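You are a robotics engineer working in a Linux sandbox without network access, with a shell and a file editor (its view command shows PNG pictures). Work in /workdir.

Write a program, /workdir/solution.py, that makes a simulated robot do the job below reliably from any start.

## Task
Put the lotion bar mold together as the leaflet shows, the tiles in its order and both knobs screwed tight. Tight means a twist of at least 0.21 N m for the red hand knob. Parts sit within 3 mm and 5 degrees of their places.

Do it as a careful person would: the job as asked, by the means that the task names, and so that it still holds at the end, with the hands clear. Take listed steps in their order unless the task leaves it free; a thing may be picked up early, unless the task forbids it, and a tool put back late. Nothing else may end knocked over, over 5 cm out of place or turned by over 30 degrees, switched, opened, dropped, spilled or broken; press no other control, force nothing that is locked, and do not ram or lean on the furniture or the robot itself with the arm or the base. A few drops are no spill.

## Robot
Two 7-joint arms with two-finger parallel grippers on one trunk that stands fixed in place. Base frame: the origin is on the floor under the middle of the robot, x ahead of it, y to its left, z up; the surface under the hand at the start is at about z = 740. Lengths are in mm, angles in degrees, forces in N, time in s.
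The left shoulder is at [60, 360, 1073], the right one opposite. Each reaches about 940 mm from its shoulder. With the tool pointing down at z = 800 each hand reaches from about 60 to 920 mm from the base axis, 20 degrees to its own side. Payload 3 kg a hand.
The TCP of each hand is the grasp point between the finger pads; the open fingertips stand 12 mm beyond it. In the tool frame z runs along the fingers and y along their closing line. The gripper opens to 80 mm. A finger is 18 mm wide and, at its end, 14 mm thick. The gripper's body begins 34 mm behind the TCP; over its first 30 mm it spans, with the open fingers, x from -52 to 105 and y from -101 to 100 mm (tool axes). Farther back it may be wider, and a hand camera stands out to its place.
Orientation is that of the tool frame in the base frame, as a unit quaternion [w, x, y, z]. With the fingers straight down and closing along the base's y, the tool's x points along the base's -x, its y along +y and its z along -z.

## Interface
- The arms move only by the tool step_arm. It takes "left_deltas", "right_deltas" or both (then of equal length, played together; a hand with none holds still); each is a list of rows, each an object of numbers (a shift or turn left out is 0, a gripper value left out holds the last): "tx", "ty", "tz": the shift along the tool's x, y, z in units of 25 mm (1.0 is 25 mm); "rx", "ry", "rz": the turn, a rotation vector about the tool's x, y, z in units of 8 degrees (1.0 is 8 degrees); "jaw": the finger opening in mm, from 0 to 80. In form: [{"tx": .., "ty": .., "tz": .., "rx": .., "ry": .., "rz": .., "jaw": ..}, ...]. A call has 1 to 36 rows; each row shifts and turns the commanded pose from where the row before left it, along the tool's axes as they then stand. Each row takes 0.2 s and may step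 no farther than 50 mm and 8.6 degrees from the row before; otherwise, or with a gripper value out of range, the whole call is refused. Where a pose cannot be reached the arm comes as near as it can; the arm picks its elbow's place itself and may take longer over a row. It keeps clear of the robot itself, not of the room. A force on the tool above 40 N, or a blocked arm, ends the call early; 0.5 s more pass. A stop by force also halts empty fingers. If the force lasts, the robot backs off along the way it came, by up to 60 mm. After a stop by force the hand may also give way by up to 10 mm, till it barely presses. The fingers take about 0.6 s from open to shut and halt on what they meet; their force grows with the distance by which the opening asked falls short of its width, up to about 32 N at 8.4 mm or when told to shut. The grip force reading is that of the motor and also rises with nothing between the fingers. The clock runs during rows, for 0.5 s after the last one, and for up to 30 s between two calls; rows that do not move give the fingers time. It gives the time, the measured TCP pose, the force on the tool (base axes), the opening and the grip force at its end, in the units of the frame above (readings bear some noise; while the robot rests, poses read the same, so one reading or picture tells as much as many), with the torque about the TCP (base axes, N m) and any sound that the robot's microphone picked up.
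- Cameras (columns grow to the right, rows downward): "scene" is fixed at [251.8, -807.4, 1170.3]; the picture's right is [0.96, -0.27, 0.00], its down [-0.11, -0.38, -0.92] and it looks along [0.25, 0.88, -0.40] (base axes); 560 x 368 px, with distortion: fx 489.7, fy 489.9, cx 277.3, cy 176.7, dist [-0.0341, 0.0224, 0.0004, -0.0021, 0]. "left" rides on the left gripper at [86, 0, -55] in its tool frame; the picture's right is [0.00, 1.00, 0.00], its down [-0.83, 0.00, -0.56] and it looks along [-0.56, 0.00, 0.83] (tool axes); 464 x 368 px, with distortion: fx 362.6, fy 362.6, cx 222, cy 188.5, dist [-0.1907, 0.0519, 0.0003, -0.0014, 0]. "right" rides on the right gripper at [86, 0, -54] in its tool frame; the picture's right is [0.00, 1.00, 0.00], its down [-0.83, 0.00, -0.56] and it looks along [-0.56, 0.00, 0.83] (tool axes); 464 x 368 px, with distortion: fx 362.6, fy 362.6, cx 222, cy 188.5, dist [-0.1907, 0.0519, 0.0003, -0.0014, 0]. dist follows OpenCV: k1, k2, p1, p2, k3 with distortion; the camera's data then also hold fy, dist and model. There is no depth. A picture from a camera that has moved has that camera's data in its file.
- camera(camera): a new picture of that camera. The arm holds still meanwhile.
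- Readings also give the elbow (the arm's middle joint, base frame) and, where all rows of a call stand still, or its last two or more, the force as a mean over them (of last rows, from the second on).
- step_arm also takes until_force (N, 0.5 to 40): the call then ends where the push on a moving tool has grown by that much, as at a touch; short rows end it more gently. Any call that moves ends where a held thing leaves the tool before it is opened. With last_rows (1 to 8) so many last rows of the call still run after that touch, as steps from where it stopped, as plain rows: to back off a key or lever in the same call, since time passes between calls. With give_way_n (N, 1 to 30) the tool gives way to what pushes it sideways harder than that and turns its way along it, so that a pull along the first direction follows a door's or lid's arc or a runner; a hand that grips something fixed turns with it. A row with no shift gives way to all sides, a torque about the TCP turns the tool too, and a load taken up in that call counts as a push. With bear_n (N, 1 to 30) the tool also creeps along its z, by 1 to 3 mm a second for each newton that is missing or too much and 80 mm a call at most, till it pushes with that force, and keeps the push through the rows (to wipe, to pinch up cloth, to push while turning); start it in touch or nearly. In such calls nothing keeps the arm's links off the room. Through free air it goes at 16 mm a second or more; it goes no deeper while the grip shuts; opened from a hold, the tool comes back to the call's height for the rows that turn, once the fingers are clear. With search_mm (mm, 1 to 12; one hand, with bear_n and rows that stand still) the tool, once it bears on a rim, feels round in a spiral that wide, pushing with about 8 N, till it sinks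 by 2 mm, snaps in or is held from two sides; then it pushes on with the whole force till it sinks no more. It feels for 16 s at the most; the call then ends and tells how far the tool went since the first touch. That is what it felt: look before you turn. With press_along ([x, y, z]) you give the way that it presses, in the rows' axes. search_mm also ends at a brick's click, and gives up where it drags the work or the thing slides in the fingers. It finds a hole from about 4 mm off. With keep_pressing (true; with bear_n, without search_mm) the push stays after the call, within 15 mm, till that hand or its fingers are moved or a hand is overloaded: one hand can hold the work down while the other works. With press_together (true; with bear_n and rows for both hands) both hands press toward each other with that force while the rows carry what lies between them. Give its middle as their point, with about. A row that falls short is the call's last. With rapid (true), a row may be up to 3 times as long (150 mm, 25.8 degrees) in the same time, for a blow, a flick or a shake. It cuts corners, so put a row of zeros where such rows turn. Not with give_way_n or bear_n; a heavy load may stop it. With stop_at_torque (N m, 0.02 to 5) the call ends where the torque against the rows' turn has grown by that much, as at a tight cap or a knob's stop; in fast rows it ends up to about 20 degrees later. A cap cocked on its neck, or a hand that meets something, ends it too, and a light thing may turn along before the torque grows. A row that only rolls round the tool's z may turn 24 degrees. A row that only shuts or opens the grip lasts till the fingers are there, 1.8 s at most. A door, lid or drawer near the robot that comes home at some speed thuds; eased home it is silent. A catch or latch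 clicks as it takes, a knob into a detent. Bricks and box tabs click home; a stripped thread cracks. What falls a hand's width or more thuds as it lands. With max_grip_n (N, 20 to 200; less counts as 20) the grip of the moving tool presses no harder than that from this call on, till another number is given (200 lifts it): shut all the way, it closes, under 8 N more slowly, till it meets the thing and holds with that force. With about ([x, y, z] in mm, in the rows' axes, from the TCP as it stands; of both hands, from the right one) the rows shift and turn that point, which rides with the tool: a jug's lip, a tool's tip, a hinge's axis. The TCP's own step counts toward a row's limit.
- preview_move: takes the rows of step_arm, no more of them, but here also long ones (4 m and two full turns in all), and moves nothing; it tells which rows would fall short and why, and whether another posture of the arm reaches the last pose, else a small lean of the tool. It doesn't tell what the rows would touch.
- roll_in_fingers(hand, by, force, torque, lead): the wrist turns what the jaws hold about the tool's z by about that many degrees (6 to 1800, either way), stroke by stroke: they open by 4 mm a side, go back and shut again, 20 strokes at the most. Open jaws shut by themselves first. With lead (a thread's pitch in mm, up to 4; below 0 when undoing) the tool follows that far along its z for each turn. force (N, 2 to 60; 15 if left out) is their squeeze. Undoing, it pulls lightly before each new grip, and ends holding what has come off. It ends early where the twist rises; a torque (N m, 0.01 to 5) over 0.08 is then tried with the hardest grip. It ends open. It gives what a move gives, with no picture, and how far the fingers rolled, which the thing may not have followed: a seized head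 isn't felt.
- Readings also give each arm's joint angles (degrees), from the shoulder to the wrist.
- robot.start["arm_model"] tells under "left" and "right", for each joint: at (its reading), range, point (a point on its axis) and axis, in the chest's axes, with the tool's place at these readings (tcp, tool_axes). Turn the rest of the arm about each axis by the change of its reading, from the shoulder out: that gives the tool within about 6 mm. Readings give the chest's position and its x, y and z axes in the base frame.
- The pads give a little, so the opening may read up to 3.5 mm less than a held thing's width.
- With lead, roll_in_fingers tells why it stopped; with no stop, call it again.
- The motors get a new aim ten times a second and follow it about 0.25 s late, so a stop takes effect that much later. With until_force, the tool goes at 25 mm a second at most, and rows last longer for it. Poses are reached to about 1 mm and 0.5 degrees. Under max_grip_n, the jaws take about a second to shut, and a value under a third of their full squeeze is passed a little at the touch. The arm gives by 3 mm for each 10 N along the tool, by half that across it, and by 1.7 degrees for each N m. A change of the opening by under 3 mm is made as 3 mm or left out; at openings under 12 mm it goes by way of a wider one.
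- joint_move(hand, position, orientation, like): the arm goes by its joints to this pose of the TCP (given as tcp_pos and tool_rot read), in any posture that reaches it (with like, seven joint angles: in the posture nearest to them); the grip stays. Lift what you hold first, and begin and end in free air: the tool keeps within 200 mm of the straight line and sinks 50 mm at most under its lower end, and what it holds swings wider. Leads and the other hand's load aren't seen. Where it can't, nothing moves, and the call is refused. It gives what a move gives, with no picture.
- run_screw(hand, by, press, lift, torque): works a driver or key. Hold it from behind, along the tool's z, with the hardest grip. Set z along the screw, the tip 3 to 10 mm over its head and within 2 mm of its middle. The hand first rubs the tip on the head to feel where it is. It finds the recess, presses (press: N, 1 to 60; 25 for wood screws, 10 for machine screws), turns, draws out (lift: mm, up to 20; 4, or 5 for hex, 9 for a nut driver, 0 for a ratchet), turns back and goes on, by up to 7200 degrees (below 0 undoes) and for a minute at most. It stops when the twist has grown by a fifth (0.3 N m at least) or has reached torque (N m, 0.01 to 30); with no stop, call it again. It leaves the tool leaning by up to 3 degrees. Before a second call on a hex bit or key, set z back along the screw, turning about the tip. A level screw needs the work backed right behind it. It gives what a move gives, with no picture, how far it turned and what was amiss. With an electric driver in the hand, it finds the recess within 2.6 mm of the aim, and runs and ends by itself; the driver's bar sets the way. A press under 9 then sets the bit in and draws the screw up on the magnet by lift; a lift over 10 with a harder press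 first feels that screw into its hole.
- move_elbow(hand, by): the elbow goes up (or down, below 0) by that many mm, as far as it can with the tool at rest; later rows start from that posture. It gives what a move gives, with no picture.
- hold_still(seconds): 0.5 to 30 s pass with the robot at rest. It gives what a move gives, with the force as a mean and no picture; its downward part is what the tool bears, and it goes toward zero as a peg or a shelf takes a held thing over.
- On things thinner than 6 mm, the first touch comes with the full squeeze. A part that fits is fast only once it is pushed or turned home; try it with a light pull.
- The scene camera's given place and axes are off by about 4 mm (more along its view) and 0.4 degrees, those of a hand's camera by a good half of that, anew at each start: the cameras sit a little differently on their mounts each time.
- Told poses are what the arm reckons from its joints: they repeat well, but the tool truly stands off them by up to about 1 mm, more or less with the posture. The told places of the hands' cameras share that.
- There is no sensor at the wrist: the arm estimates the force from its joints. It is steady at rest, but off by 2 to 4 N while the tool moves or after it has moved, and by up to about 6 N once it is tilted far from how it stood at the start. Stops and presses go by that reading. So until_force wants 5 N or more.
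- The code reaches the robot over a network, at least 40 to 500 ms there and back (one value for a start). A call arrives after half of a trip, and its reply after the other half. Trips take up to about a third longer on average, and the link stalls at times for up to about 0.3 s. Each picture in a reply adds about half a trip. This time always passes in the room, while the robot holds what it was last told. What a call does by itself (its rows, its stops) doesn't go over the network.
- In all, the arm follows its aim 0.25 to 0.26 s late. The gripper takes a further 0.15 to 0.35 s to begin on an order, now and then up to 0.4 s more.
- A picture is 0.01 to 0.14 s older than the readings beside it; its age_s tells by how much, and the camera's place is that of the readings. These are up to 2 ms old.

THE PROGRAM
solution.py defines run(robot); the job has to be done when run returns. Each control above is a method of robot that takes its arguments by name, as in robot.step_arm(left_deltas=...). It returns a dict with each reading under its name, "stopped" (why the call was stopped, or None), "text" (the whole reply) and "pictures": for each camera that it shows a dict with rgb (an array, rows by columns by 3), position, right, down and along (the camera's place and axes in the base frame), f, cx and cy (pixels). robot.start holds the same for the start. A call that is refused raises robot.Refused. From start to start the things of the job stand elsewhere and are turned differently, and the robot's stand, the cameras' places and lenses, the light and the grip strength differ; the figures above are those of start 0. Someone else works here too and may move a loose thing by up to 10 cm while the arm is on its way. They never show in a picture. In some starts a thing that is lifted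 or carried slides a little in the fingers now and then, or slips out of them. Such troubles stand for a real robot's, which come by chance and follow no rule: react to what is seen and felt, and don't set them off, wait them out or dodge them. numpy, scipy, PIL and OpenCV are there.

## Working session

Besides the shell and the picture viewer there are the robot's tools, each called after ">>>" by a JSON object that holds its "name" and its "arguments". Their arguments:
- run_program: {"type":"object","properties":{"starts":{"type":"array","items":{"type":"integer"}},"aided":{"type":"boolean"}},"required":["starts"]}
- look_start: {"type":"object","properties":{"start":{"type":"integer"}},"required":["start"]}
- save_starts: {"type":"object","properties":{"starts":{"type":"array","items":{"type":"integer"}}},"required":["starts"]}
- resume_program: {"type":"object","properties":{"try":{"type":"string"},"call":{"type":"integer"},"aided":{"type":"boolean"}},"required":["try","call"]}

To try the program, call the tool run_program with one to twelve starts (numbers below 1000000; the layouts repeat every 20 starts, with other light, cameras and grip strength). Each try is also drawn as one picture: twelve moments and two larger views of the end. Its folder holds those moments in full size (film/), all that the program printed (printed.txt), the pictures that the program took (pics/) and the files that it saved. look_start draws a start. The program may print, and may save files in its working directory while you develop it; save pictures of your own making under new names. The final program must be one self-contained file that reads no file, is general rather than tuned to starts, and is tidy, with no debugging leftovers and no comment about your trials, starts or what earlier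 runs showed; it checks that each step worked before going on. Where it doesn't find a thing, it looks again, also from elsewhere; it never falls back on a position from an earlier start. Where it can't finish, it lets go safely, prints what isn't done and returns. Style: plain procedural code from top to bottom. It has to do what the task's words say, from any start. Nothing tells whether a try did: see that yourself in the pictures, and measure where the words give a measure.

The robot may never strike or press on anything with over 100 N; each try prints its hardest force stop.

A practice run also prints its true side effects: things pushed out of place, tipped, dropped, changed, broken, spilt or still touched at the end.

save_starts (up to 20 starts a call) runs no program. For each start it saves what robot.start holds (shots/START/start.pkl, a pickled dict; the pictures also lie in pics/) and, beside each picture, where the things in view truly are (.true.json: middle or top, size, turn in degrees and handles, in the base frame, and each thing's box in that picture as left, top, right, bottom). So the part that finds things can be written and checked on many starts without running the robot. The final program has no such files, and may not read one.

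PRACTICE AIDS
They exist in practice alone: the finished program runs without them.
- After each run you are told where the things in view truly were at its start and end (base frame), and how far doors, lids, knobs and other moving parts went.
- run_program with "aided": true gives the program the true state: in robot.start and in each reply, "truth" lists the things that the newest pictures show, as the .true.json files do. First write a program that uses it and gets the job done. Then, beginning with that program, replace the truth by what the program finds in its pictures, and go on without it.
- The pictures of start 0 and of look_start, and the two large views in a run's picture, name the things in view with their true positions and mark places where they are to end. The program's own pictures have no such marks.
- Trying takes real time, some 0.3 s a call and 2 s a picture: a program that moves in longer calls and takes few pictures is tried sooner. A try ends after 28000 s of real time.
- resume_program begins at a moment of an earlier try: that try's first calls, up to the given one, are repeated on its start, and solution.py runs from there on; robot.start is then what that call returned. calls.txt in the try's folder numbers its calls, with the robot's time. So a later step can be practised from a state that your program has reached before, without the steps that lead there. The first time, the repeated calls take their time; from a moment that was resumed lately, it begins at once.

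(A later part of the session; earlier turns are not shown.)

```bash
cd /workdir && cat src/c_fit* src/d_find*
```

```text
# ---------------------------------------------------------------- pictures and edge fitting

MOUNT = shift(85.7, 0, -54.6) @ turn(y=-34.26) @ turn(z=90)
SLACK = 0.8


def make_view(picture, opening, mount, gain=1.0):
    """A hand camera's picture with the poses of the tool and the camera."""
    told = np.eye(4)
    told[:3, :3] = Rotation.from_matrix(np.c_[picture["right"], picture["down"], picture["along"]]).as_matrix()
    told[:3, 3] = picture["position"]
    tool = told @ inverse(MOUNT)
    rgb = np.asarray(picture["rgb"], np.float32)
    smooth = cv2.GaussianBlur(rgb, (0, 0), 0.7)
    hsv = cv2.cvtColor(smooth * np.float32(gain) / 255, cv2.COLOR_RGB2HSV)
    return {"picture": picture, "rgb": rgb, "smooth": smooth, "hsv": hsv, "tool": tool, "camera": tool @ mount,
            "opening": opening, "focal": np.array([picture["f"], picture["fy"]]),
            "centre": np.array([picture["cx"], picture["cy"]]), "dist": np.array(picture["dist"], float)}


def project(view, points):
    """Pixels of points; those that are out of sight come to lie far outside the picture."""
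    local = apply(inverse(view["camera"]), points)
    depth = np.maximum(local[..., 2], 1e-3)
    x, y = np.clip(local[..., 0] / depth, -1.5, 1.5), np.clip(local[..., 1] / depth, -1.5, 1.5)
    k1, k2, p1, p2, k3 = view["dist"]
    r2 = x * x + y * y
    radial = 1 + r2 * (k1 + r2 * (k2 + r2 * k3))
    bent = np.stack([x * radial + 2 * p1 * x * y + p2 * (r2 + 2 * x * x),
                     y * radial + p1 * (r2 + 2 * y * y) + 2 * p2 * x * y], -1)
    bent[local[..., 2] < 5] = 9
    return bent * view["focal"] + view["centre"]


def on_level(view, pixels, z):
    """Where the sight lines of pixels meet the level z."""
    matrix = np.array([[view["focal"][0], 0, view["centre"][0]], [0, view["focal"][1], view["centre"][1]], [0, 0, 1]])
    plain = cv2.undistortPoints(np.asarray(pixels, float).reshape(-1, 1, 2), matrix, view["dist"]).reshape(-1, 2)
    rays = np.c_[plain, np.ones(len(plain))] @ view["camera"][:3, :3].T
    eye = view["camera"][:3, 3]
    return eye + rays * ((z - eye[2]) / rays[:, 2:])


def in_picture(view, pixels, margin):
    height, width = view["rgb"].shape[:2]
    return ((pixels >= margin) & (pixels <= [width - 1 - margin, height - 1 - margin])).all(-1)


def sample(image, pixels):
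    """The image's values at an array of rows by columns of pixels."""
    pixels = pixels.astype(np.float32)
    return cv2.remap(image, pixels[..., 0], pixels[..., 1], cv2.INTER_LINEAR, borderMode=cv2.BORDER_REPLICATE)


def hidden(view, points, form, pose, grow):
    """Which points the shape at this pose hides from the camera."""
    back = inverse(pose)
    start = apply(back, points)
    way = apply(back, view["camera"][:3, 3]) - start
    way[np.abs(way) < 1e-9] = 1e-9
    covered = np.zeros(len(start), bool)
    for box in form["boxes"]:
        a, b = (box[:, 0] - grow - start) / way, (box[:, 1] + grow - start) / way
        enter, leave = np.minimum(a, b).max(1), np.maximum(a, b).min(1)
        covered |= (enter < leave) & (leave > 0) & (enter < 1)
    return covered


def in_sight(view, points, others, margin=3):
    """Which points lie in the picture, clear of the fingers and of the other (shape, pose) pairs."""
    clear = in_picture(view, project(view, points), margin)
    for form, pose in [(finger_shape(view["opening"]), view["tool"]), *others]:
        clear[clear] = ~hidden(view, points[clear], form, pose, form["margin"])
    return clear


def edge_probes(view, form, pose, others, reach):
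    """Edge points in sight, how the pixel across the edge changes with them, and the contrast across."""
    points = apply(pose, form["points"])
    keep = in_sight(view, points, others, 4)
    keep[keep] = ~hidden(view, points[keep], form, pose, -0.05)
    sight = apply(inverse(pose), view["camera"][:3, 3]) - form["points"]
    keep &= ((form["facing"] * sight).sum(1) >= 0) & ((form["also"] * sight).sum(1) >= 0)
    points, along = points[keep], form["along"][keep] @ pose[:3, :3].T
    pixels = project(view, points)
    slope = np.stack([(project(view, points + 0.1 * axis) - pixels) / 0.1 for axis in np.eye(3)], -1)
    tangent = np.einsum("nij,nj->ni", slope, along)
    size = np.linalg.norm(tangent, axis=1)
    tangent /= np.maximum(size, 1e-9)[:, None]
    normal = tangent[:, ::-1] * [1, -1]
    offsets = np.arange(-reach - 0.5, reach + 0.6, 0.5)
    probes = {"points": points, "pixels": pixels, "slope": np.einsum("ni,nij->nj", normal, slope), "offsets": offsets[1:-1],
              "contrast": np.zeros((len(points), len(offsets) - 2))}
    if len(points):
        across = pixels[:, None] + offsets[:, None] * normal[:, None]
        colours = sum(sample(view["smooth"], across + t * tangent[:, None]) for t in (-1.2, 0, 1.2)) / 3
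        change = colours[:, 2:] - colours[:, :-2]
        grey = change.mean(-1)
        tint = np.linalg.norm(change - grey[..., None], axis=-1)
        probes["contrast"] = np.hypot(grey, 1.5 * tint) / (colours[:, 1:-1].mean(-1) + 40)
        probes["contrast"] *= (size > 0.25 * np.linalg.norm(slope[:, 0], axis=1))[:, None]
    return probes


def nearest_edges(probes, spread):
    """For each probe the offset in pixels of the edge that it sees best, and a weight."""
    contrast, offsets = probes["contrast"], probes["offsets"]
    middle = contrast[:, 1:-1]
    peak = (middle >= contrast[:, :-2]) & (middle > contrast[:, 2:]) & (middle > 0.015)
    score = peak * np.sqrt(middle) * np.exp(-0.5 * (offsets[1:-1] / spread) ** 2)
    best, rows = score.argmax(1), np.arange(len(contrast))
    before, at, after = contrast[rows, best], contrast[rows, best + 1], contrast[rows, best + 2]
    fine = np.clip(0.5 * (before - after) / np.minimum(before - 2 * at + after, -1e-9), -1, 1)
    return offsets[best + 1] + 0.5 * fine, peak[rows, best] * at ** 2 / (at ** 2 + 0.04 ** 2)


def pose_slopes(probes, frame):
    """Pixels across each edge for a mm of shift along, and a degree of turn about, the frame's axes."""
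    turning = np.radians(np.cross(probes["points"] - frame[:3, 3], probes["slope"]))
    return np.c_[probes["slope"] @ frame[:3, :3], turning @ frame[:3, :3]]


def best_step(views, form, pose, frame, others, search):
    """The step, of those up to search along the frame's axes, that lays most edges on edges."""
    slopes = np.abs(np.vstack([pose_slopes(edge_probes(view, form, pose, others, 1), frame) for view in views]))
    if len(slopes) < 10:
        return np.zeros(6)
    sway = np.percentile(slopes, 95, axis=0) * search
    counts = np.ceil(sway / 1.5)
    while np.prod(2 * counts + 1) > 12000:
        counts[counts.argmax()] -= 1
    steps = np.array(list(itertools.product(*[np.linspace(-s, s, 2 * int(n) + 1) * (n > 0)
                                               for s, n in zip(search, counts)])))
    coarseness = max(1.0, (sway / np.maximum(counts, 1)).max())
    reach = int(min(60, (slopes @ search).max())) + 2
    score = np.zeros(len(steps))
    for view in views:
        probes = edge_probes(view, form, pose, others, reach)
        value = ndimage.gaussian_filter1d(probes["contrast"] / (probes["contrast"] + 0.08), coarseness, axis=1)
        for row, slope in zip(value, pose_slopes(probes, frame)):
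            score += np.interp(steps @ slope, probes["offsets"], row)
    return steps[score.argmax()]


def stepped(pose, step):
    return pose @ shift(*step[:3]) @ turn(*step[3:])


def fit(views, form, guess, others, search, freedom, pivot=np.eye(4), slack=0.01):
    """The pose near guess at which the shape's edges lie on the pictures' edges, and the share that do.

    search and freedom are three shifts and three turns along the axes of pivot, a pose on the
    shape: how far to look, and how far the pose is likely to be from the guess. slack is how far
    each camera is likely to be from its told place; the pose is the one that the last view shows.
    """
    frame, back, drifts = guess @ pivot, inverse(pivot), np.zeros((len(views), 3))
    stiffness = 1 / np.r_[freedom, [slack] * drifts.size] ** 2
    if search is not None:
        frame = stepped(frame, best_step(views, form, guess, frame, others, np.array(search, float)))
    for spread in (3.0, 2.2, 1.6, 1.2, 1.0, 1.0):
        local = inverse(guess @ pivot) @ frame
        matrix, pull = np.diag(stiffness), -stiffness * np.r_[local[:3, 3], rotation_vector(local), drifts.ravel()]
        hits = []
        for view, drift, own in zip(views, drifts, np.eye(len(views))):
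            probes = edge_probes(view, form, shift(*drift) @ frame @ back, others, int(2 * spread) + 1)
            offset, weight = nearest_edges(probes, spread)
            hits += list((np.abs(offset) < 1.0) & (weight > 0.3))
            weight = 0.1 * weight / (1 + (2 * offset / spread) ** 2) ** 2
            slopes = np.c_[pose_slopes(probes, shift(*drift) @ frame), np.kron(own, probes["slope"])]
            matrix = matrix + slopes.T @ (slopes * weight[:, None])
            pull = pull + slopes.T @ (weight * offset)
        if len(hits) < 12:
            return guess, 0.0
        step = np.linalg.solve(matrix, pull)
        frame, drifts = stepped(frame, step[:6]), drifts + step[6:].reshape(-1, 3)
    return shift(*drifts[-1]) @ frame @ back, float(np.mean(hits))


def camera_mount(views):
    """Where the camera truly sits on the hand, from pictures of its own open fingers; MOUNT if they don't show."""
    alone = [dict(view, tool=shift(z=-1000), camera=MOUNT) for view in views]
    seen, share = fit(alone, finger_marks(views[0]["opening"]), np.eye(4), (), search=(8, 8, 8, 0, 0, 0),
                      freedom=(9, 9, 9, 0.33, 0.33, 0.33))
    return inverse(seen) @ MOUNT if share > 0.5 else MOUNT


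# ---------------------------------------------------------------- finding things by their colours

TABLE = 740.0
BOARD_TOP = TABLE + 10.5
CELL = 2.0
FIELD = np.stack(np.meshgrid(np.arange(260, 940, CELL), np.arange(-540, 720, CELL), indexing="ij"), -1)

# hue, its tolerance, least and most saturation
COLOURS = {"yellow": (51, 14, 0.45, 1), "orange": (20, 8, 0.53, 1), "pink": (330, 19, 0.17, 0.55),
           "purple": (266, 24, 0.22, 1), "green": (131, 28, 0.22, 1), "red": (1, 11, 0.3, 1),
           "teal": (184, 16, 0.25, 1), "blue": (212, 11, 0.22, 0.7), "wood": (31, 10, 0.18, 0.6),
           "pale": (0, 180, 0, 0.21), "dark": (0, 180, 0, 0.25)}
TILE_COLOURS = ("yellow", "orange", "pink", "purple", "green")
ROW_LEVEL, ROW_PITCH = TABLE + 42, 25.0
# how high over the board a part's origin lies in stock, its outline from above, and the level at which that shows
RESTS = {"frame": (8, (296, 78), 16), "wall": (0, (236, 8), 44), "end": (0, (92, 8), 38), "divider": (0, (92, 4), 38),
         "tile": (-5, (54, 34), 7), "knob": (-5, (26, 26), 10)}
# the ways in which the small parts may lie
LIES = {"tile": [turn(x=a) @ turn(z=b) for a, b in ((0, 0), (18, 0), (-18, 0), (18, 90), (-18, 90), (90, 0), (90, 90))],
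        "knob": [turn(x=a) @ turn(z=b) for a in (0, 52, 90, 180) for b in (0, 30)]}


def white_balance(views):
    """Gains that turn the pictures' nearly grey pixels grey and even out their brightness."""
    pixels = np.vstack([view["smooth"][::4, ::4].reshape(-1, 3) for view in views])
    brightness = np.median(pixels.max(1)) / 150
    pixels = pixels[(pixels.min(1) > 60) & (pixels.max(1) < 245)]
    gain = np.ones(3)
    for limit in (0.2, 0.12, 0.08):
        balanced = pixels * gain
        grey = pixels[np.ptp(balanced, axis=1) < limit * balanced.max(1)]
        if len(grey) > 100:
            gain = np.median(grey.mean(1, keepdims=True) / grey, axis=0)
    return gain / brightness


def colour_map(view, colour):
    """How well each pixel goes with a colour, from 0 to 1."""
    hue, saturation, value = np.moveaxis(view["hsv"], -1, 0)
    middle, tolerance, least, most = COLOURS[colour]
    inside = (np.abs(wrapped(hue - middle)) <= tolerance) & (saturation >= least) & (saturation <= most)
    return np.float32(inside * {"pale": value, "dark": np.clip(2.8 - 5 * value, 0, 1)}.get(colour, 1))


def overhead(views, colour, z, others, pictures=None):
    """A map of the field at the level z: how well each cell goes with a colour, or what these pictures show there."""
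    points = np.dstack([FIELD, np.full(FIELD.shape[:2], z)])
    total, weight = np.zeros((2, *FIELD.shape[:2]), np.float32)
    for view, picture in zip(views, pictures or [colour_map(view, colour) for view in views]):
        eye = view["camera"][:3, 3]
        below = eye + (points[::3, ::3] - eye) * (eye[2] - TABLE) / (eye[2] - z)
        seen = in_sight(view, below.reshape(-1, 3), others).reshape(below.shape[:2])
        seen = ndimage.binary_erosion(seen).repeat(3, 0).repeat(3, 1)[:len(points), :points.shape[1]]
        nearness = seen * (300 / np.linalg.norm(points - eye, axis=-1)) ** 4
        total += nearness * sample(picture, project(view, points))
        weight += nearness
    return total / np.maximum(weight, 1e-6)


def rectangles(picture, size, window, count):
    """The best places (score, x, y, yaw) of a rectangle, less its window, that stands out in a map."""
    inner, hole = (tuple(int(side / CELL) // 2 * 2 + 1 for side in sides) for sides in (size, window))
    outer = (inner[0] + 6, inner[1] + 6)
    rows, columns = np.nonzero(picture > 0.1)
    if not len(rows):
        return []
    middle = np.array([rows.min() + rows.max(), columns.min() + columns.max()]) / 2
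    half = int(np.hypot(np.ptp(rows), np.ptp(columns)) / 2) + 8
    reach, places = np.array(outer) * 2 // 3, []
    for yaw in np.arange(0, 180, np.clip(400 / size[0], 2, 10)):
        axes = turn(z=yaw)[:2, :2]
        warp = np.c_[axes, middle - axes @ [half, half]]
        turned = cv2.warpAffine(picture, warp[::-1], (2 * half, 2 * half), flags=cv2.INTER_LINEAR | cv2.WARP_INVERSE_MAP)
        whole, face, gap = (cv2.boxFilter(turned, -1, sides, normalize=False) for sides in (outer, inner, hole))
        area = float(np.prod(inner) - np.prod(hole))
        score = (face - gap) / area - (whole - face + gap) / float(np.prod(outer) - area)
        for _ in range(count):
            _, best, _, peak = cv2.minMaxLoc(score)
            places.append((best, *(FIELD[0, 0] + CELL * (warp @ (*peak, 1))), yaw))
            cv2.rectangle(score, peak - reach, peak + reach, 0, -1)
    kept = []
    for place in sorted(places, reverse=True):
        offsets = [turn(z=-other[3])[:2, :2] @ np.subtract(place[1:3], other[1:3]) for other in kept]
        if place[0] > 0.08 and all((np.abs(offset) > np.add(size, 16) / 2).any() for offset in offsets):
            kept.append(place)
    return kept[:count]


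def colour_share(views, kind, colour, pose, others):
    """The share of a part's body that shows its colour, where it is in sight."""
    points = apply(pose, SHAPES[kind]["inner"][::1 + len(SHAPES[kind]["inner"]) // 400])
    shown = [sample(colour_map(view, colour), project(view, points)[None])[0][in_sight(view, points, others)] > 0
             for view in views]
    shown = np.concatenate(shown)
    return shown.mean() if len(shown) > 10 else 0.0


def find_board(views):
    blue = ndimage.binary_opening(overhead(views, "blue", BOARD_TOP, ()) > 0.5, iterations=2)
    labels, count = ndimage.label(ndimage.binary_dilation(blue, iterations=8))
    if count == 0:
        return None
    largest = labels == 1 + np.bincount(labels.ravel())[1:].argmax()
    (x, y), (first, second), yaw = cv2.minAreaRect(np.float32(FIELD[blue & largest]))
    return flat_pose(x, y, BOARD_TOP, yaw + 90 * (second > first))


def read_leaflet(views):
    """The leaflet's pose, and the tiles' colours from left to right in its picture from above."""
    for view in views:
        spots = []
        for colour in TILE_COLOURS:
            _, _, stats, centres = cv2.connectedComponentsWithStats(np.uint8(colour_map(view, colour)))
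            large = 1 + np.argsort(-stats[1:, cv2.CC_STAT_AREA])[:5]
            spots.append([(*on_level(view, centres[i], ROW_LEVEL)[0], colour) for i in large
                          if stats[i, cv2.CC_STAT_AREA] > 60 and in_picture(view, centres[i], 22)])
        for row in itertools.product(*spots):
            row = sorted(row, key=lambda spot: -spot[1])
            places = np.array([spot[:3] for spot in row])
            step = (places[4] - places[0]) / 4
            if abs(length(step) - ROW_PITCH) < 3 and np.abs(np.diff(places, axis=0) - step).max() < 4:
                pose = flat_pose(*places.mean(0), np.degrees(np.arctan2(step[1], step[0])))
                return pose @ turn(x=60) @ shift(-102, -49, 0), [spot[3] for spot in row]
    return None, None


def find_parts(views, kind, colour, count, others):
    """The poses of up to count parts of a kind that lie as in stock, the likeliest first."""
    (height, size, level), found = RESTS[kind], []
    picture = overhead(views, colour, BOARD_TOP + level, others)
    for score, x, y, yaw in rectangles(picture, size, WINDOW if kind == "frame" else (0, 0), count + 3):
        pose, share = fit(views, SHAPES[kind], flat_pose(x, y, BOARD_TOP + height, yaw), others,
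                          search=(6, 6, 12, 0, 0, 0), freedom=(5, 5, 5, 1, 1, 3))
        likely = score > 0.55 or (score > 0.35 and share > 0.55) if kind in LIES else share > 0.48
        if likely and colour_share(views, kind, colour, pose, others) > 0.6:
            found.append((score * share, pose))
    return [pose for _, pose in sorted(found, key=lambda pair: -pair[0])[:count]]


def silhouette(view, others):
    """The pixels that the (shape, pose) pairs cover."""
    drawn = np.zeros(view["rgb"].shape[:2], np.uint8)
    for form, pose in others:
        for box in form["boxes"]:
            pixels = project(view, apply(pose, skin(box + (-1, 1), 40)))
            cv2.fillConvexPoly(drawn, cv2.convexHull(np.int32(pixels)), 1)
    return drawn > 0


def clues(view, colour, things):
    """A picture that is 1 where a colour shows for no known reason, 0 where it may have one, and below 0 elsewhere."""
    alike = ("pale", "dark") if colour in ("pale", "dark") else (colour,)
    known = obstacles([thing for thing in things if thing["colour"] in alike or thing["kind"] == "leaflet"])
    explained = silhouette(view, known + [(finger_shape(view["opening"]), view["tool"])])
    shown, value = colour_map(view, colour) > 0, view["hsv"][..., 2]
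    mat = shown & ~explained & ~silhouette(view, obstacles([thing for thing in things if thing["kind"] == "board"]))
    if colour == "pale" and mat.any():
        explained |= mat & (value < 1.2 * np.percentile(value[mat], 70))
    return cv2.GaussianBlur(np.float32(np.where(shown, ~explained, -0.5)), (0, 0), 1.0)


def box_faces(kind):
    """Points on the faces of the box round a part, from its middle, and the outward area that each stands for."""
    size, points, areas = np.ptp(SHAPES[kind]["points"], axis=0), [], []
    for axis, side in itertools.product(np.eye(3), (-1, 1)):
        counts = np.where(axis, 1, np.minimum(np.ceil(size / 8), 14)).astype(int)
        grid = np.stack(np.meshgrid(*[(np.arange(n) + 0.5) / n - 0.5 for n in counts]), -1).reshape(-1, 3)
        points.append((grid + side * axis / 2) * size)
        areas.append(np.tile(side * axis * size.prod() / (size @ axis) / len(grid), (len(grid), 1)))
    return np.vstack(points), np.vstack(areas)


def covering(views, pictures, kind, guess, spread):
    """The pose at which a part's outline best covers the clues, by random search round guess, and the area gained."""
    points, areas = box_faces(kind)
    random = np.random.default_rng(0)
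    places, turns = apply(guess, [MIDDLE[kind]] * 8), Rotation.from_matrix([guess[:3, :3]] * 8)
    for size in 0.8 ** np.arange(13):
        steps = random.normal(size=(200, 6)) * spread * size * (np.arange(200) >= 8)[:, None]
        parents = np.arange(200) % 8
        places = places[parents] + steps[:, :3]
        turns = turns[parents] * Rotation.from_rotvec(steps[:, 3:], degrees=True)
        spots, outward = (np.einsum("nij,kj->nki", turns.as_matrix(), vectors) for vectors in (points, areas))
        spots, gains = spots + places[:, None], np.zeros(200)
        for view, picture in zip(views, pictures):
            sight, pixels = view["camera"][:3, 3] - spots, project(view, spots)
            seen = np.maximum((sight * outward).sum(-1), 0) / np.linalg.norm(sight, axis=-1) * in_picture(view, pixels, 0)
            gains += (seen * sample(picture, pixels)).sum(1)
        gains -= 100 * len(views) * np.maximum(TABLE - spots[..., 2].min(1), 0)
        best = np.argsort(-gains)[:8]
        places, turns = places[best], turns[best]
    pose = shift(*places[0])
    pose[:3, :3] = turns[0].as_matrix()
    return pose @ inverse(shift(*MIDDLE[kind])), gains.max() / len(views)


def fallen_pose(views, things, kind, colour, guess, spread):
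    """The pose round guess of a part that lies or leans anyhow, and how well its edges fit."""
    middle, results = shift(*MIDDLE[kind]), [(guess, 0.0)]
    views = [view for view in views if in_picture(view, project(view, (guess @ middle)[None, :3, 3]), 0)]
    pictures, size = [clues(view, colour, things) for view in views], np.ptp(SHAPES[kind]["points"][:, 0])
    spreads = np.array([spread, spread, spread, 20, 120 * spread / size, 120 * spread / size])
    for roll in range(0, 180, 45) if views else ():
        rough, _ = covering(views, pictures, kind, guess @ middle @ turn(x=roll) @ inverse(middle), spreads)
        for flip in (0, 180):
            pose, share = fit(views, SHAPES[kind], rough @ middle @ turn(x=flip) @ inverse(middle), obstacles(things),
                              (3, 3, 3, 8, 0, 0), (4, 4, 4, 10, 10, 10), middle, SLACK)
            results.append((pose, share * colour_share(views, kind, colour, pose, obstacles(things))))
    return max(results, key=lambda result: result[1])


def find_fallen(views, things, kind, colour):
    """The pose of a part that lies or leans somewhere, or None."""
    pictures, size, results = [np.maximum(clues(view, colour, things), 0) for view in views], RESTS[kind][1][0], []
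    places = [(*place, level) for level in (BOARD_TOP + 12, BOARD_TOP + 45)
              for place in rectangles(overhead(views, colour, level, (), pictures), (size, 30), (0, 0), 2)]
    for _, x, y, yaw, level in sorted(places, reverse=True)[:3]:
        results.append(fallen_pose(views, things, kind, colour, flat_pose(x, y, level - MIDDLE[kind][2], yaw), 10))
    pose, share = max(results, key=lambda result: result[1], default=(None, 0))
    return pose if share > 0.45 else None
```

```bash
cd /workdir && cat src/e_arm* src/f_room* src/g_grip*
```

```text
# ---------------------------------------------------------------- moving an arm
# An arm's poses are kept as its camera reckons them; "aim" is the pose last commanded.

DOWN = turn(y=180)
SIDE = {"left": 1, "right": -1}
OPEN = 80.0


def tool_pose(x, y, z, yaw=0.0, tilt=0.0):
    """Fingers down. At yaw 0 the camera is on the robot's side; tilt raises it."""
    return flat_pose(x, y, z, yaw) @ turn(y=tilt) @ DOWN


def take_reading(arm, reply):
    hand = arm["hand"]
    w, x, y, z = reply[hand + "_tool_rot"]
    arm["pose"] = shift(*(reply[hand + "_tcp_pos"] + arm["offset"]))
    arm["pose"][:3, :3] = Rotation.from_quat([x, y, z, w]).as_matrix()
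    arm["opening"], arm["force"] = reply[hand + "_width"], np.array(reply[hand + "_ft_force"])
    arm["joints"], arm["stopped"] = reply[hand + "_joint angles"], reply["stopped"]


def new_arm(robot, hand):
    told = make_view(robot.start["pictures"][hand], OPEN, MOUNT)["tool"][:3, 3]
    arm = {"robot": robot, "hand": hand, "offset": told - robot.start[hand + "_tcp_pos"], "mount": MOUNT,
           "gain": 1.0, "load": None, "held": None}
    take_reading(arm, robot.start)
    arm["aim"] = arm["pose"]
    return arm


def between(start, goal, pace):
    """Poses from start to goal, at most pace mm and 8 degrees apart."""
    step = difference(goal, start)
    count = max(1, int(np.ceil(max(length(step[:3]) / pace, length(step[3:]) / 8))))
    return [nudged(start, step * (i + 1) / count) for i in range(count)]


def rows_through(poses):
    rows = []
    for here, there in zip(poses, poses[1:]):
        local = inverse(here) @ there
        values = np.r_[local[:3, 3] / 25, rotation_vector(local) / 8]
        rows.append(dict(zip(("tx", "ty", "tz", "rx", "ry", "rz"), values.tolist())))
    return rows


def move(arm, *path, jaw=None, pace=40.0, rest=1, **options):
    """Sets the fingers, moves through the poses, then rests for some rows. Tells whether the tool got there."""
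    poses = [arm["aim"]] * (1 if jaw is None else 2)
    for goal in path:
        if not np.allclose(goal, poses[-1]):
            poses += between(poses[-1], goal, pace)
    rows = rows_through(poses) + [{} for _ in range(max(rest, len(poses) == 1))]
    if jaw is not None:
        rows[0] = {"jaw": float(jaw)}
    for first in range(0, len(rows), 36):
        take_reading(arm, arm["robot"].step_arm(**{arm["hand"] + "_deltas": rows[first:first + 36]}, **options))
        miss = difference(arm["pose"], poses[min(first + 36, len(poses) - 1)])
        if arm["stopped"] or length(miss[:3]) > 6 or length(miss[3:]) > 3:
            arm["aim"] = arm["pose"]
            return False
    arm["aim"] = nudged(poses[-1], 0.5 * miss)
    return True


def look(arm):
    picture = arm["robot"].camera(camera=arm["hand"])["pictures"][arm["hand"]]
    return make_view(picture, arm["opening"], arm["mount"], arm["gain"])


# ---------------------------------------------------------------- reach and room for the hand

FLOOR, HOVER, HIGH = TABLE + 72, TABLE + 110, TABLE + 220
UPPER_ARM, FOREARM, REACH = 327.0, 393.0, 700.0


def skin(box, spacing):
    """Points on the faces of a box."""
    axes = [np.linspace(low, high, 2 + int((high - low) // spacing)) for low, high in np.reshape(box, (3, 2))]
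    points = np.stack(np.meshgrid(*axes), -1).reshape(-1, 3)
    return points[((points == points.min(0)) | (points == points.max(0))).any(1)]


FINGER = np.vstack([skin((-9, 9, 0, 14.5, -6, FINGERTIP), 3)]
                   + [skin((-10, 10, 6, 16 + 0.66 * (-6 - z), z, z + 1), 4) for z in (-10, -14, -18, -22, -28)])
PALM = np.vstack([skin((-22, 22, -101, 101, -70, -34), 7), skin((-53, -22, -40, 40, -70, -44), 7),
                  skin((22, 112, -25, 25, -70, -50), 7), skin((-60, 112, -101, 101, -130, -70), 20),
                  skin((-60, 60, -60, 60, -260, -130), 20)])


def hand_points(opening):
    finger = FINGER + (0, opening / 2, 0)
    return np.vstack([finger, finger * (1, -1, 1), PALM])


def room(points, others, ground=TABLE):
    """The least distance, up to 30 mm, from points to the ground and the other (shape, pose) pairs."""
    least = min(30.0, points[:, 2].min() - ground)
    for form, pose in others:
        local, boxes = apply(inverse(pose), points), form["boxes"]
        near = local[((local > boxes[:, :, 0].min(0) - 30) & (local < boxes[:, :, 1].max(0) + 30)).all(1), None]
        if len(near):
            out = np.maximum(boxes[:, :, 0] - near, near - boxes[:, :, 1])
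            least = min(least, (np.linalg.norm(np.maximum(out, 0), axis=2) + np.minimum(out.max(2), 0)).min())
    return least


def bearing(hand, tool):
    """The direction from the shoulder in which the wrist is at the middle of its range."""
    return np.degrees(np.arctan2(tool[1, 3] - 360 * SIDE[hand], tool[0, 3] - 60)) - 45 * SIDE[hand]


def wrist_turn(hand, tool, about=0.0):
    """How far the wrist is turned from the middle of its range."""
    return about + wrapped(np.degrees(np.arctan2(-tool[0, 1], tool[1, 1])) - bearing(hand, tool) - about)


def cross(a, b):
    return np.array([a[1] * b[2] - a[2] * b[1], a[2] * b[0] - a[0] * b[2], a[0] * b[1] - a[1] * b[0]])


def posture(hand, tool):
    """How far the arm stretches to hold the tool at a pose with its elbow up, and about which joint angles it has."""
    side, fingers = SIDE[hand], tool[:3, 2]
    flange = tool[:3, 3] - 207 * fingers - (60, 360 * side, 1073)
    forearm = flange * (1, 1, 0) - (0, 0, 300)
    for _ in range(3):
        hinge = cross(forearm, fingers)
        hinge /= max(length(hinge), 1e-9)
        wrist = flange - 88 * cross(hinge, -fingers)
        stretch, azimuth = length(wrist), np.arctan2(wrist[1], wrist[0])
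        rise = np.arcsin(wrist[2] / stretch)
        upper, lower = (np.arccos(np.clip((stretch ** 2 + a * a - b * b) / (2 * stretch * a), -1, 1))
                        for a, b in ((UPPER_ARM, FOREARM), (FOREARM, UPPER_ARM)))
        drop = lower - rise + 0.21
        forearm = np.array([np.cos(drop) * np.cos(azimuth), np.cos(drop) * np.sin(azimuth), -np.sin(drop)])
    level = np.array([-np.sin(azimuth), np.cos(azimuth), 0])
    joints = [-side * azimuth, 1.315 - rise - upper, 0, upper + lower + 0.467,
              -side * np.arctan2(cross(level, hinge) @ forearm, level @ hinge), np.arccos(np.clip(forearm @ fingers, -1, 1)),
              side * np.arctan2(cross(tool[:3, 1], hinge) @ fingers, tool[:3, 1] @ hinge)]
    joints = np.degrees(joints)
    joints[6] = wrapped(joints[6] + 45) - 45
    return stretch, joints


def effort(hand, tool):
    """A cost for holding the tool at a pose: infinite out of reach, where the strain passes 1."""
    stretch, joints = posture(hand, tool)
    strain = max(0.0, (stretch - REACH) / 60 + 1, (joints[0] - 40) / 17, (joints[3] - 155) / 15,
                 (abs(joints[4]) - 20) / 50, (abs(joints[6] + 45) - 90) / 60)
    return np.inf if strain > 1 else 3 * strain ** 2 + abs(joints[6] + 45) / 90


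def obstacles(things, *but):
    return [(SHAPES[thing["kind"]], thing["pose"]) for thing in things if not any(thing is one for one in but)]


def raised(pose, z):
    return shift(z=max(0.0, z - pose[2, 3])) @ pose


def route(job, arm, goal):
    """The lowest way to goal that keeps hand and load clear and the wrist within its range."""
    points = hand_points(arm["opening"])[::4]
    if arm["load"]:
        points = np.vstack([points, apply(arm["held"], SHAPES[arm["load"]["kind"]]["points"][::4])])
    others = obstacles(job["things"], arm["load"])
    lowest = FLOOR - min((points @ pose[2, :3]).min() for pose in (arm["aim"], goal))
    best = (-np.inf,)
    for back, rise in itertools.product((0, 60, 120, 180), (0, 25, 50, 100)):
        first, last = raised(arm["aim"], lowest + rise), raised(goal, lowest + rise)
        yaws = [bearing(arm["hand"], pose) + wrist_turn(arm["hand"], pose, about)
                for pose, about in ((first, SIDE[arm["hand"]] * (arm["joints"][6] + 45)), (last, 0))]
        middle = nudged(first, np.r_[last[:3, 3] - first[:3, 3], 0, 0, yaws[1] - yaws[0]] / 2)
        way = [first, *([shift(-back) @ pose for pose in (first, middle, last)] if back else [middle]), last]
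        space = min(room(apply(pose, points), others) for a, b in zip(way, way[1:]) for pose in between(a, b, 20))
        best = max(best, (space, way), key=lambda pair: pair[0])
        if space > 16:
            break
    return best[1] + [goal]


def swing(arm, goal):
    """Rises, and goes by the joints to high over goal, which also brings the elbow back over the arm's line."""
    hand, goal = arm["hand"], raised(goal, HIGH)
    if arm["aim"][2, 3] < HIGH - 10:
        move(arm, raised(arm["aim"], HIGH), rest=0)
    x, y, z, w = Rotation.from_matrix(goal[:3, :3]).as_quat().tolist()
    try:
        take_reading(arm, arm["robot"].joint_move(hand=hand, position=(goal[:3, 3] - arm["offset"]).tolist(),
                                                  orientation=[w, x, y, z], like=posture(hand, goal)[1].tolist()))
    except arm["robot"].Refused:
        return
    arm["aim"] = arm["pose"]


def go(job, arm, goal):
    if arm["load"] is None and (max(arm["pose"][2, 3], goal[2, 3]) > HIGH + 40 or abs(arm["joints"][2]) > 30):
        swing(arm, goal)
    return move(arm, *route(job, arm, goal))


def park(job, arm):
    rest = tool_pose(400, 380 * SIDE[arm["hand"]], 1060)
    if length(difference(arm["pose"], rest)[:3]) > 20:
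        go(job, arm, rest)


def travel(job, arm, goal, jaw=None):
    """Takes the other arm out of the way unless it holds something, and this one to goal; there it sets the fingers."""
    for other in job["arms"]:
        if other is not arm and other["load"] is None:
            park(job, other)
    return go(job, arm, goal) and (jaw is None or abs(arm["opening"] - jaw) < 3 or move(arm, jaw=jaw))


# ---------------------------------------------------------------- choosing a grip
# A grip is the tool's pose in the part's frame.

# the middle of a pair of faces with y across them, their distance, and half their sides
PINCHES = {"tile": [(shift(z=6) @ turn(z=90), 54, (17, 6)), (shift(z=6), 34, (27, 6))],
           "wall": [(shift(z=22), 8, (118, 22))], "end": [(shift(z=19), 8, (46, 19))],
           "divider": [(shift(z=19), 4, (46, 19))], "frame": [(shift(0, y, 4), 12, (100, 4)) for y in (-33, 33)],
           "knob": [(shift(z=12) @ turn(z=a), 32, (8, 5)) for a in range(0, 180, 30)]}
# along the tool's x, the best first: the camera has to see a tile's far edge and the end of the frame's window
OFFSETS = {"tile": (-2, 2, -6, 6, -10, 12, -16), "wall": (0,), "end": (0, -16, 16), "divider": (0, -8, 8), "frame": (36,),
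           "knob": (0, -4, 4)}
PAD = np.array([(x, 0, z) for x in np.linspace(-8, 8, 5) for z in np.arange(-7.75, FINGERTIP, 0.5)])
TIP = np.array([(x, 0, FINGERTIP) for x in (-9, 9)])
PICK_GAP, RELEASE_GAP = 11.0, 6.0
HAND_OVER = (480, 0, TABLE + 260)


def bottom(kind, pose):
    return apply(pose, SHAPES[kind]["points"])[:, 2].min()


def grips(part):
    """Grips that the part offers as it lies, each with its cost, the cheapest first."""
    kind, found = part["kind"], []
    ground = bottom(kind, part["pose"])
    for (pinch, width, half), flip, angle in itertools.product(PINCHES[kind], (0, 180), np.arange(0, 360, 7.5)):
        square = turn(z=flip) @ turn(y=angle) @ DOWN
        tool = part["pose"] @ pinch @ square
        tilt = 180 - lean(tool)
        if abs(tool[2, 1]) > 0.5 or tilt > 58:
            continue
        for offset, back in itertools.product(OFFSETS[kind], np.arange(-3.75, half[1] + 16, 1.5)):
            local = square @ shift(offset, 0, -back)
            grip = pinch @ local
            touching = (np.abs(apply(local, PAD)[:, ::2]) < half).all(1)
            cover = touching.mean() * 360 / (4 * min(half[0], 9) * min(half[1], 10))
            if cover > 0.3 and apply(part["pose"] @ grip, TIP)[:, 2].min() > ground + 1:
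                cost = 9 * (1 - cover) + abs(offset - OFFSETS[kind][0]) / 8 + tilt / 10 - back / 20
                found.append({"cost": cost, "grip": grip, "width": width})
    return sorted(found, key=lambda one: one["cost"])


def crowding(tool, opening, others):
    """A cost for the hand's nearness to other things: infinite where it would touch."""
    space = room(apply(shift(z=2) @ tool, hand_points(min(opening, OPEN))), others)
    return np.inf if space < 0.8 else max(0.0, 4 - space) ** 2 / 2


def seat_plan(job, part, seat, limit):
    """The cheapest way, under limit, to take the part to its seat in one grip."""
    others, best = obstacles(job["things"], part), {"cost": limit}
    seats = [seat @ turn(z=a) for a in range(0, 360, 30 if part["kind"] == "knob" else 180)]
    for one in grips(part):
        if one["cost"] >= best["cost"]:
            break
        if lean(one["grip"]) < (160 if part["kind"] == "knob" else 145):
            continue
        start, near = part["pose"] @ one["grip"], None
        for arm, turned in itertools.product(job["arms"], seats):
            end = job["base"]["pose"] @ turned @ one["grip"]
            cost = one["cost"] + effort(arm["hand"], start) + effort(arm["hand"], end) + part["trouble"][arm["hand"]]
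            if cost < best["cost"] and near is None:
                near = crowding(start, one["width"] + PICK_GAP, others)
            if cost < best["cost"] and cost + near < best["cost"]:
                cost += near + crowding(end, one["width"] + RELEASE_GAP, others)
                if cost < best["cost"]:
                    best = dict(one, cost=cost, arm=arm, part=part, seat=turned)
    return best if "arm" in best else None


def hand_over_plan(job, part, seat):
    """The cheapest way to pinch a fallen plate by its edges near one end, for the other hand to take by its faces.

    Each hand can hold a plate upright by only one of its ends; taken by the other end, it is first set down elsewhere.
    """
    (_, thickness, height), others, plans = PLATES[part["kind"]], obstacles(job["things"], part), []
    for about, (giver, taker) in itertools.product((turn(), turn(z=180)), itertools.permutations(job["arms"])):
        face = np.sign((part["pose"] @ about)[2, 1])
        grip = about @ shift(40, face * (FINGERTIP - thickness / 2 - 0.3), height / 2) @ turn(x=90 * face)
        start = part["pose"] @ grip
        cost = effort(giver["hand"], start) + crowding(start, height + PICK_GAP, others) + part["trouble"][giver["hand"]]
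        plan = {"cost": cost + 15, "arm": giver, "part": part, "grip": grip, "width": height, "seat": None, "tilt": 0.0}
        plans.append(plan)
        take = about @ shift(-8, 0, height - 6) @ turn(y=-30) @ turn(x=180)
        for turned in (seat, seat @ turn(z=180)) if face != SIDE[giver["hand"]] else ():
            end = job["base"]["pose"] @ turned @ take
            plans.append(dict(plan, shown=flat_pose(*HAND_OVER, 180) @ about @ grip,
                              cost=cost + effort(taker["hand"], end) + crowding(end, thickness + RELEASE_GAP, others),
                              then={"arm": taker, "part": part, "grip": take, "width": thickness, "seat": turned}))
    best = min(plans, key=lambda plan: plan["cost"])
    return best if best["cost"] < np.inf else None


def laid_down(kind, grip, tilt, level):
    """The tool's pose over the origin, at yaw 0, when the part that it holds touches the level."""
    tool = tool_pose(0, 0, 0, 0, tilt)
    return shift(z=level - bottom(kind, tool @ inverse(grip))) @ tool


def regrip_plan(job, part):
    """The cheapest way to set the part down on a free spot, upright or at least a quarter turn nearer to it."""
    kind, others, best = part["kind"], obstacles(job["things"], part), {"cost": np.inf}
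    wanted = 90 if lean(part["pose"]) > 135 else 0
    for one in grips(part):
        if one["cost"] >= best["cost"]:
            break
        start, points = part["pose"] @ one["grip"], hand_points(one["width"])
        cost, arm = min(((effort(arm["hand"], start) + part["trouble"][arm["hand"]], arm) for arm in job["arms"]),
                        key=lambda pair: pair[0])
        ends = []
        for tilt in np.arange(-40, 61, 2.5):
            tool = laid_down(kind, one["grip"], tilt, 0)
            if (points @ tool[2, :3]).min() + tool[2, 3] > 2:
                ends.append(((lean(tool @ inverse(one["grip"])) - wanted) ** 2 / (10 if wanted else 20), tilt))
        short, tilt = min(ends, default=(np.inf, 0))
        cost += one["cost"] + short
        if cost < best["cost"]:
            cost += crowding(start, one["width"] + PICK_GAP, others)
        if cost < best["cost"]:
            best = dict(one, cost=cost, arm=arm, part=part, seat=None, tilt=tilt)
    return best if "arm" in best else None


def free_spot(job, arm, tilt):
    """The tool's pose at which the load rests on the board with room around both; a plate, within both hands' reach."""
    part, grip = arm["load"], inverse(arm["held"])
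    hands = SIDE if part["kind"] in PLATES else [arm["hand"]]
    others = obstacles(job["things"], part, job["board"])
    tool = laid_down(part["kind"], grip, tilt, BOARD_TOP)
    x, y = (tool @ arm["held"])[:2, 3]
    halo, spots = skin((-40, 40, -40, 40, BOARD_TOP + 3, BOARD_TOP + 3), 8), []
    for u, v in itertools.product(range(-280, 281, 20), range(-110, 111, 20)):
        place = shift(*apply(job["board"]["pose"], (u, v, 0))[:2])
        cost = (30 - room(apply(place, halo), others, 0)) / 3 + length(place[:2, 3] - part["pose"][:2, 3]) / 150
        for yaw in range(0, 360, 30):
            goal = place @ turn(z=yaw) @ shift(-x, -y) @ tool
            spots.append((cost + sum(effort(hand, goal) for hand in hands), goal))
    points = np.vstack([hand_points(OPEN), apply(arm["held"], SHAPES[part["kind"]]["inner"])])
    spots = [goal for cost, goal in sorted(spots, key=lambda spot: spot[0]) if cost < np.inf]
    return next((goal for goal in spots if room(apply(goal, points), others) > 9), spots[0])


def vacant_stand(job, part):
    """The nearest stand for a part of this kind that no other part is in or on, or None."""
    def distance(one, other):
        return length(difference(one["pose"], other["pose"])[:2])
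    rest = [thing for thing in job["things"] if thing["colour"] and thing is not part]
    stands = [thing for thing in job["things"] if thing["kind"] == part["kind"] + " stand"
              and all(distance(thing, other) > 40 for other in rest)]
    return min(stands, key=lambda stand: distance(stand, part), default=None)
```

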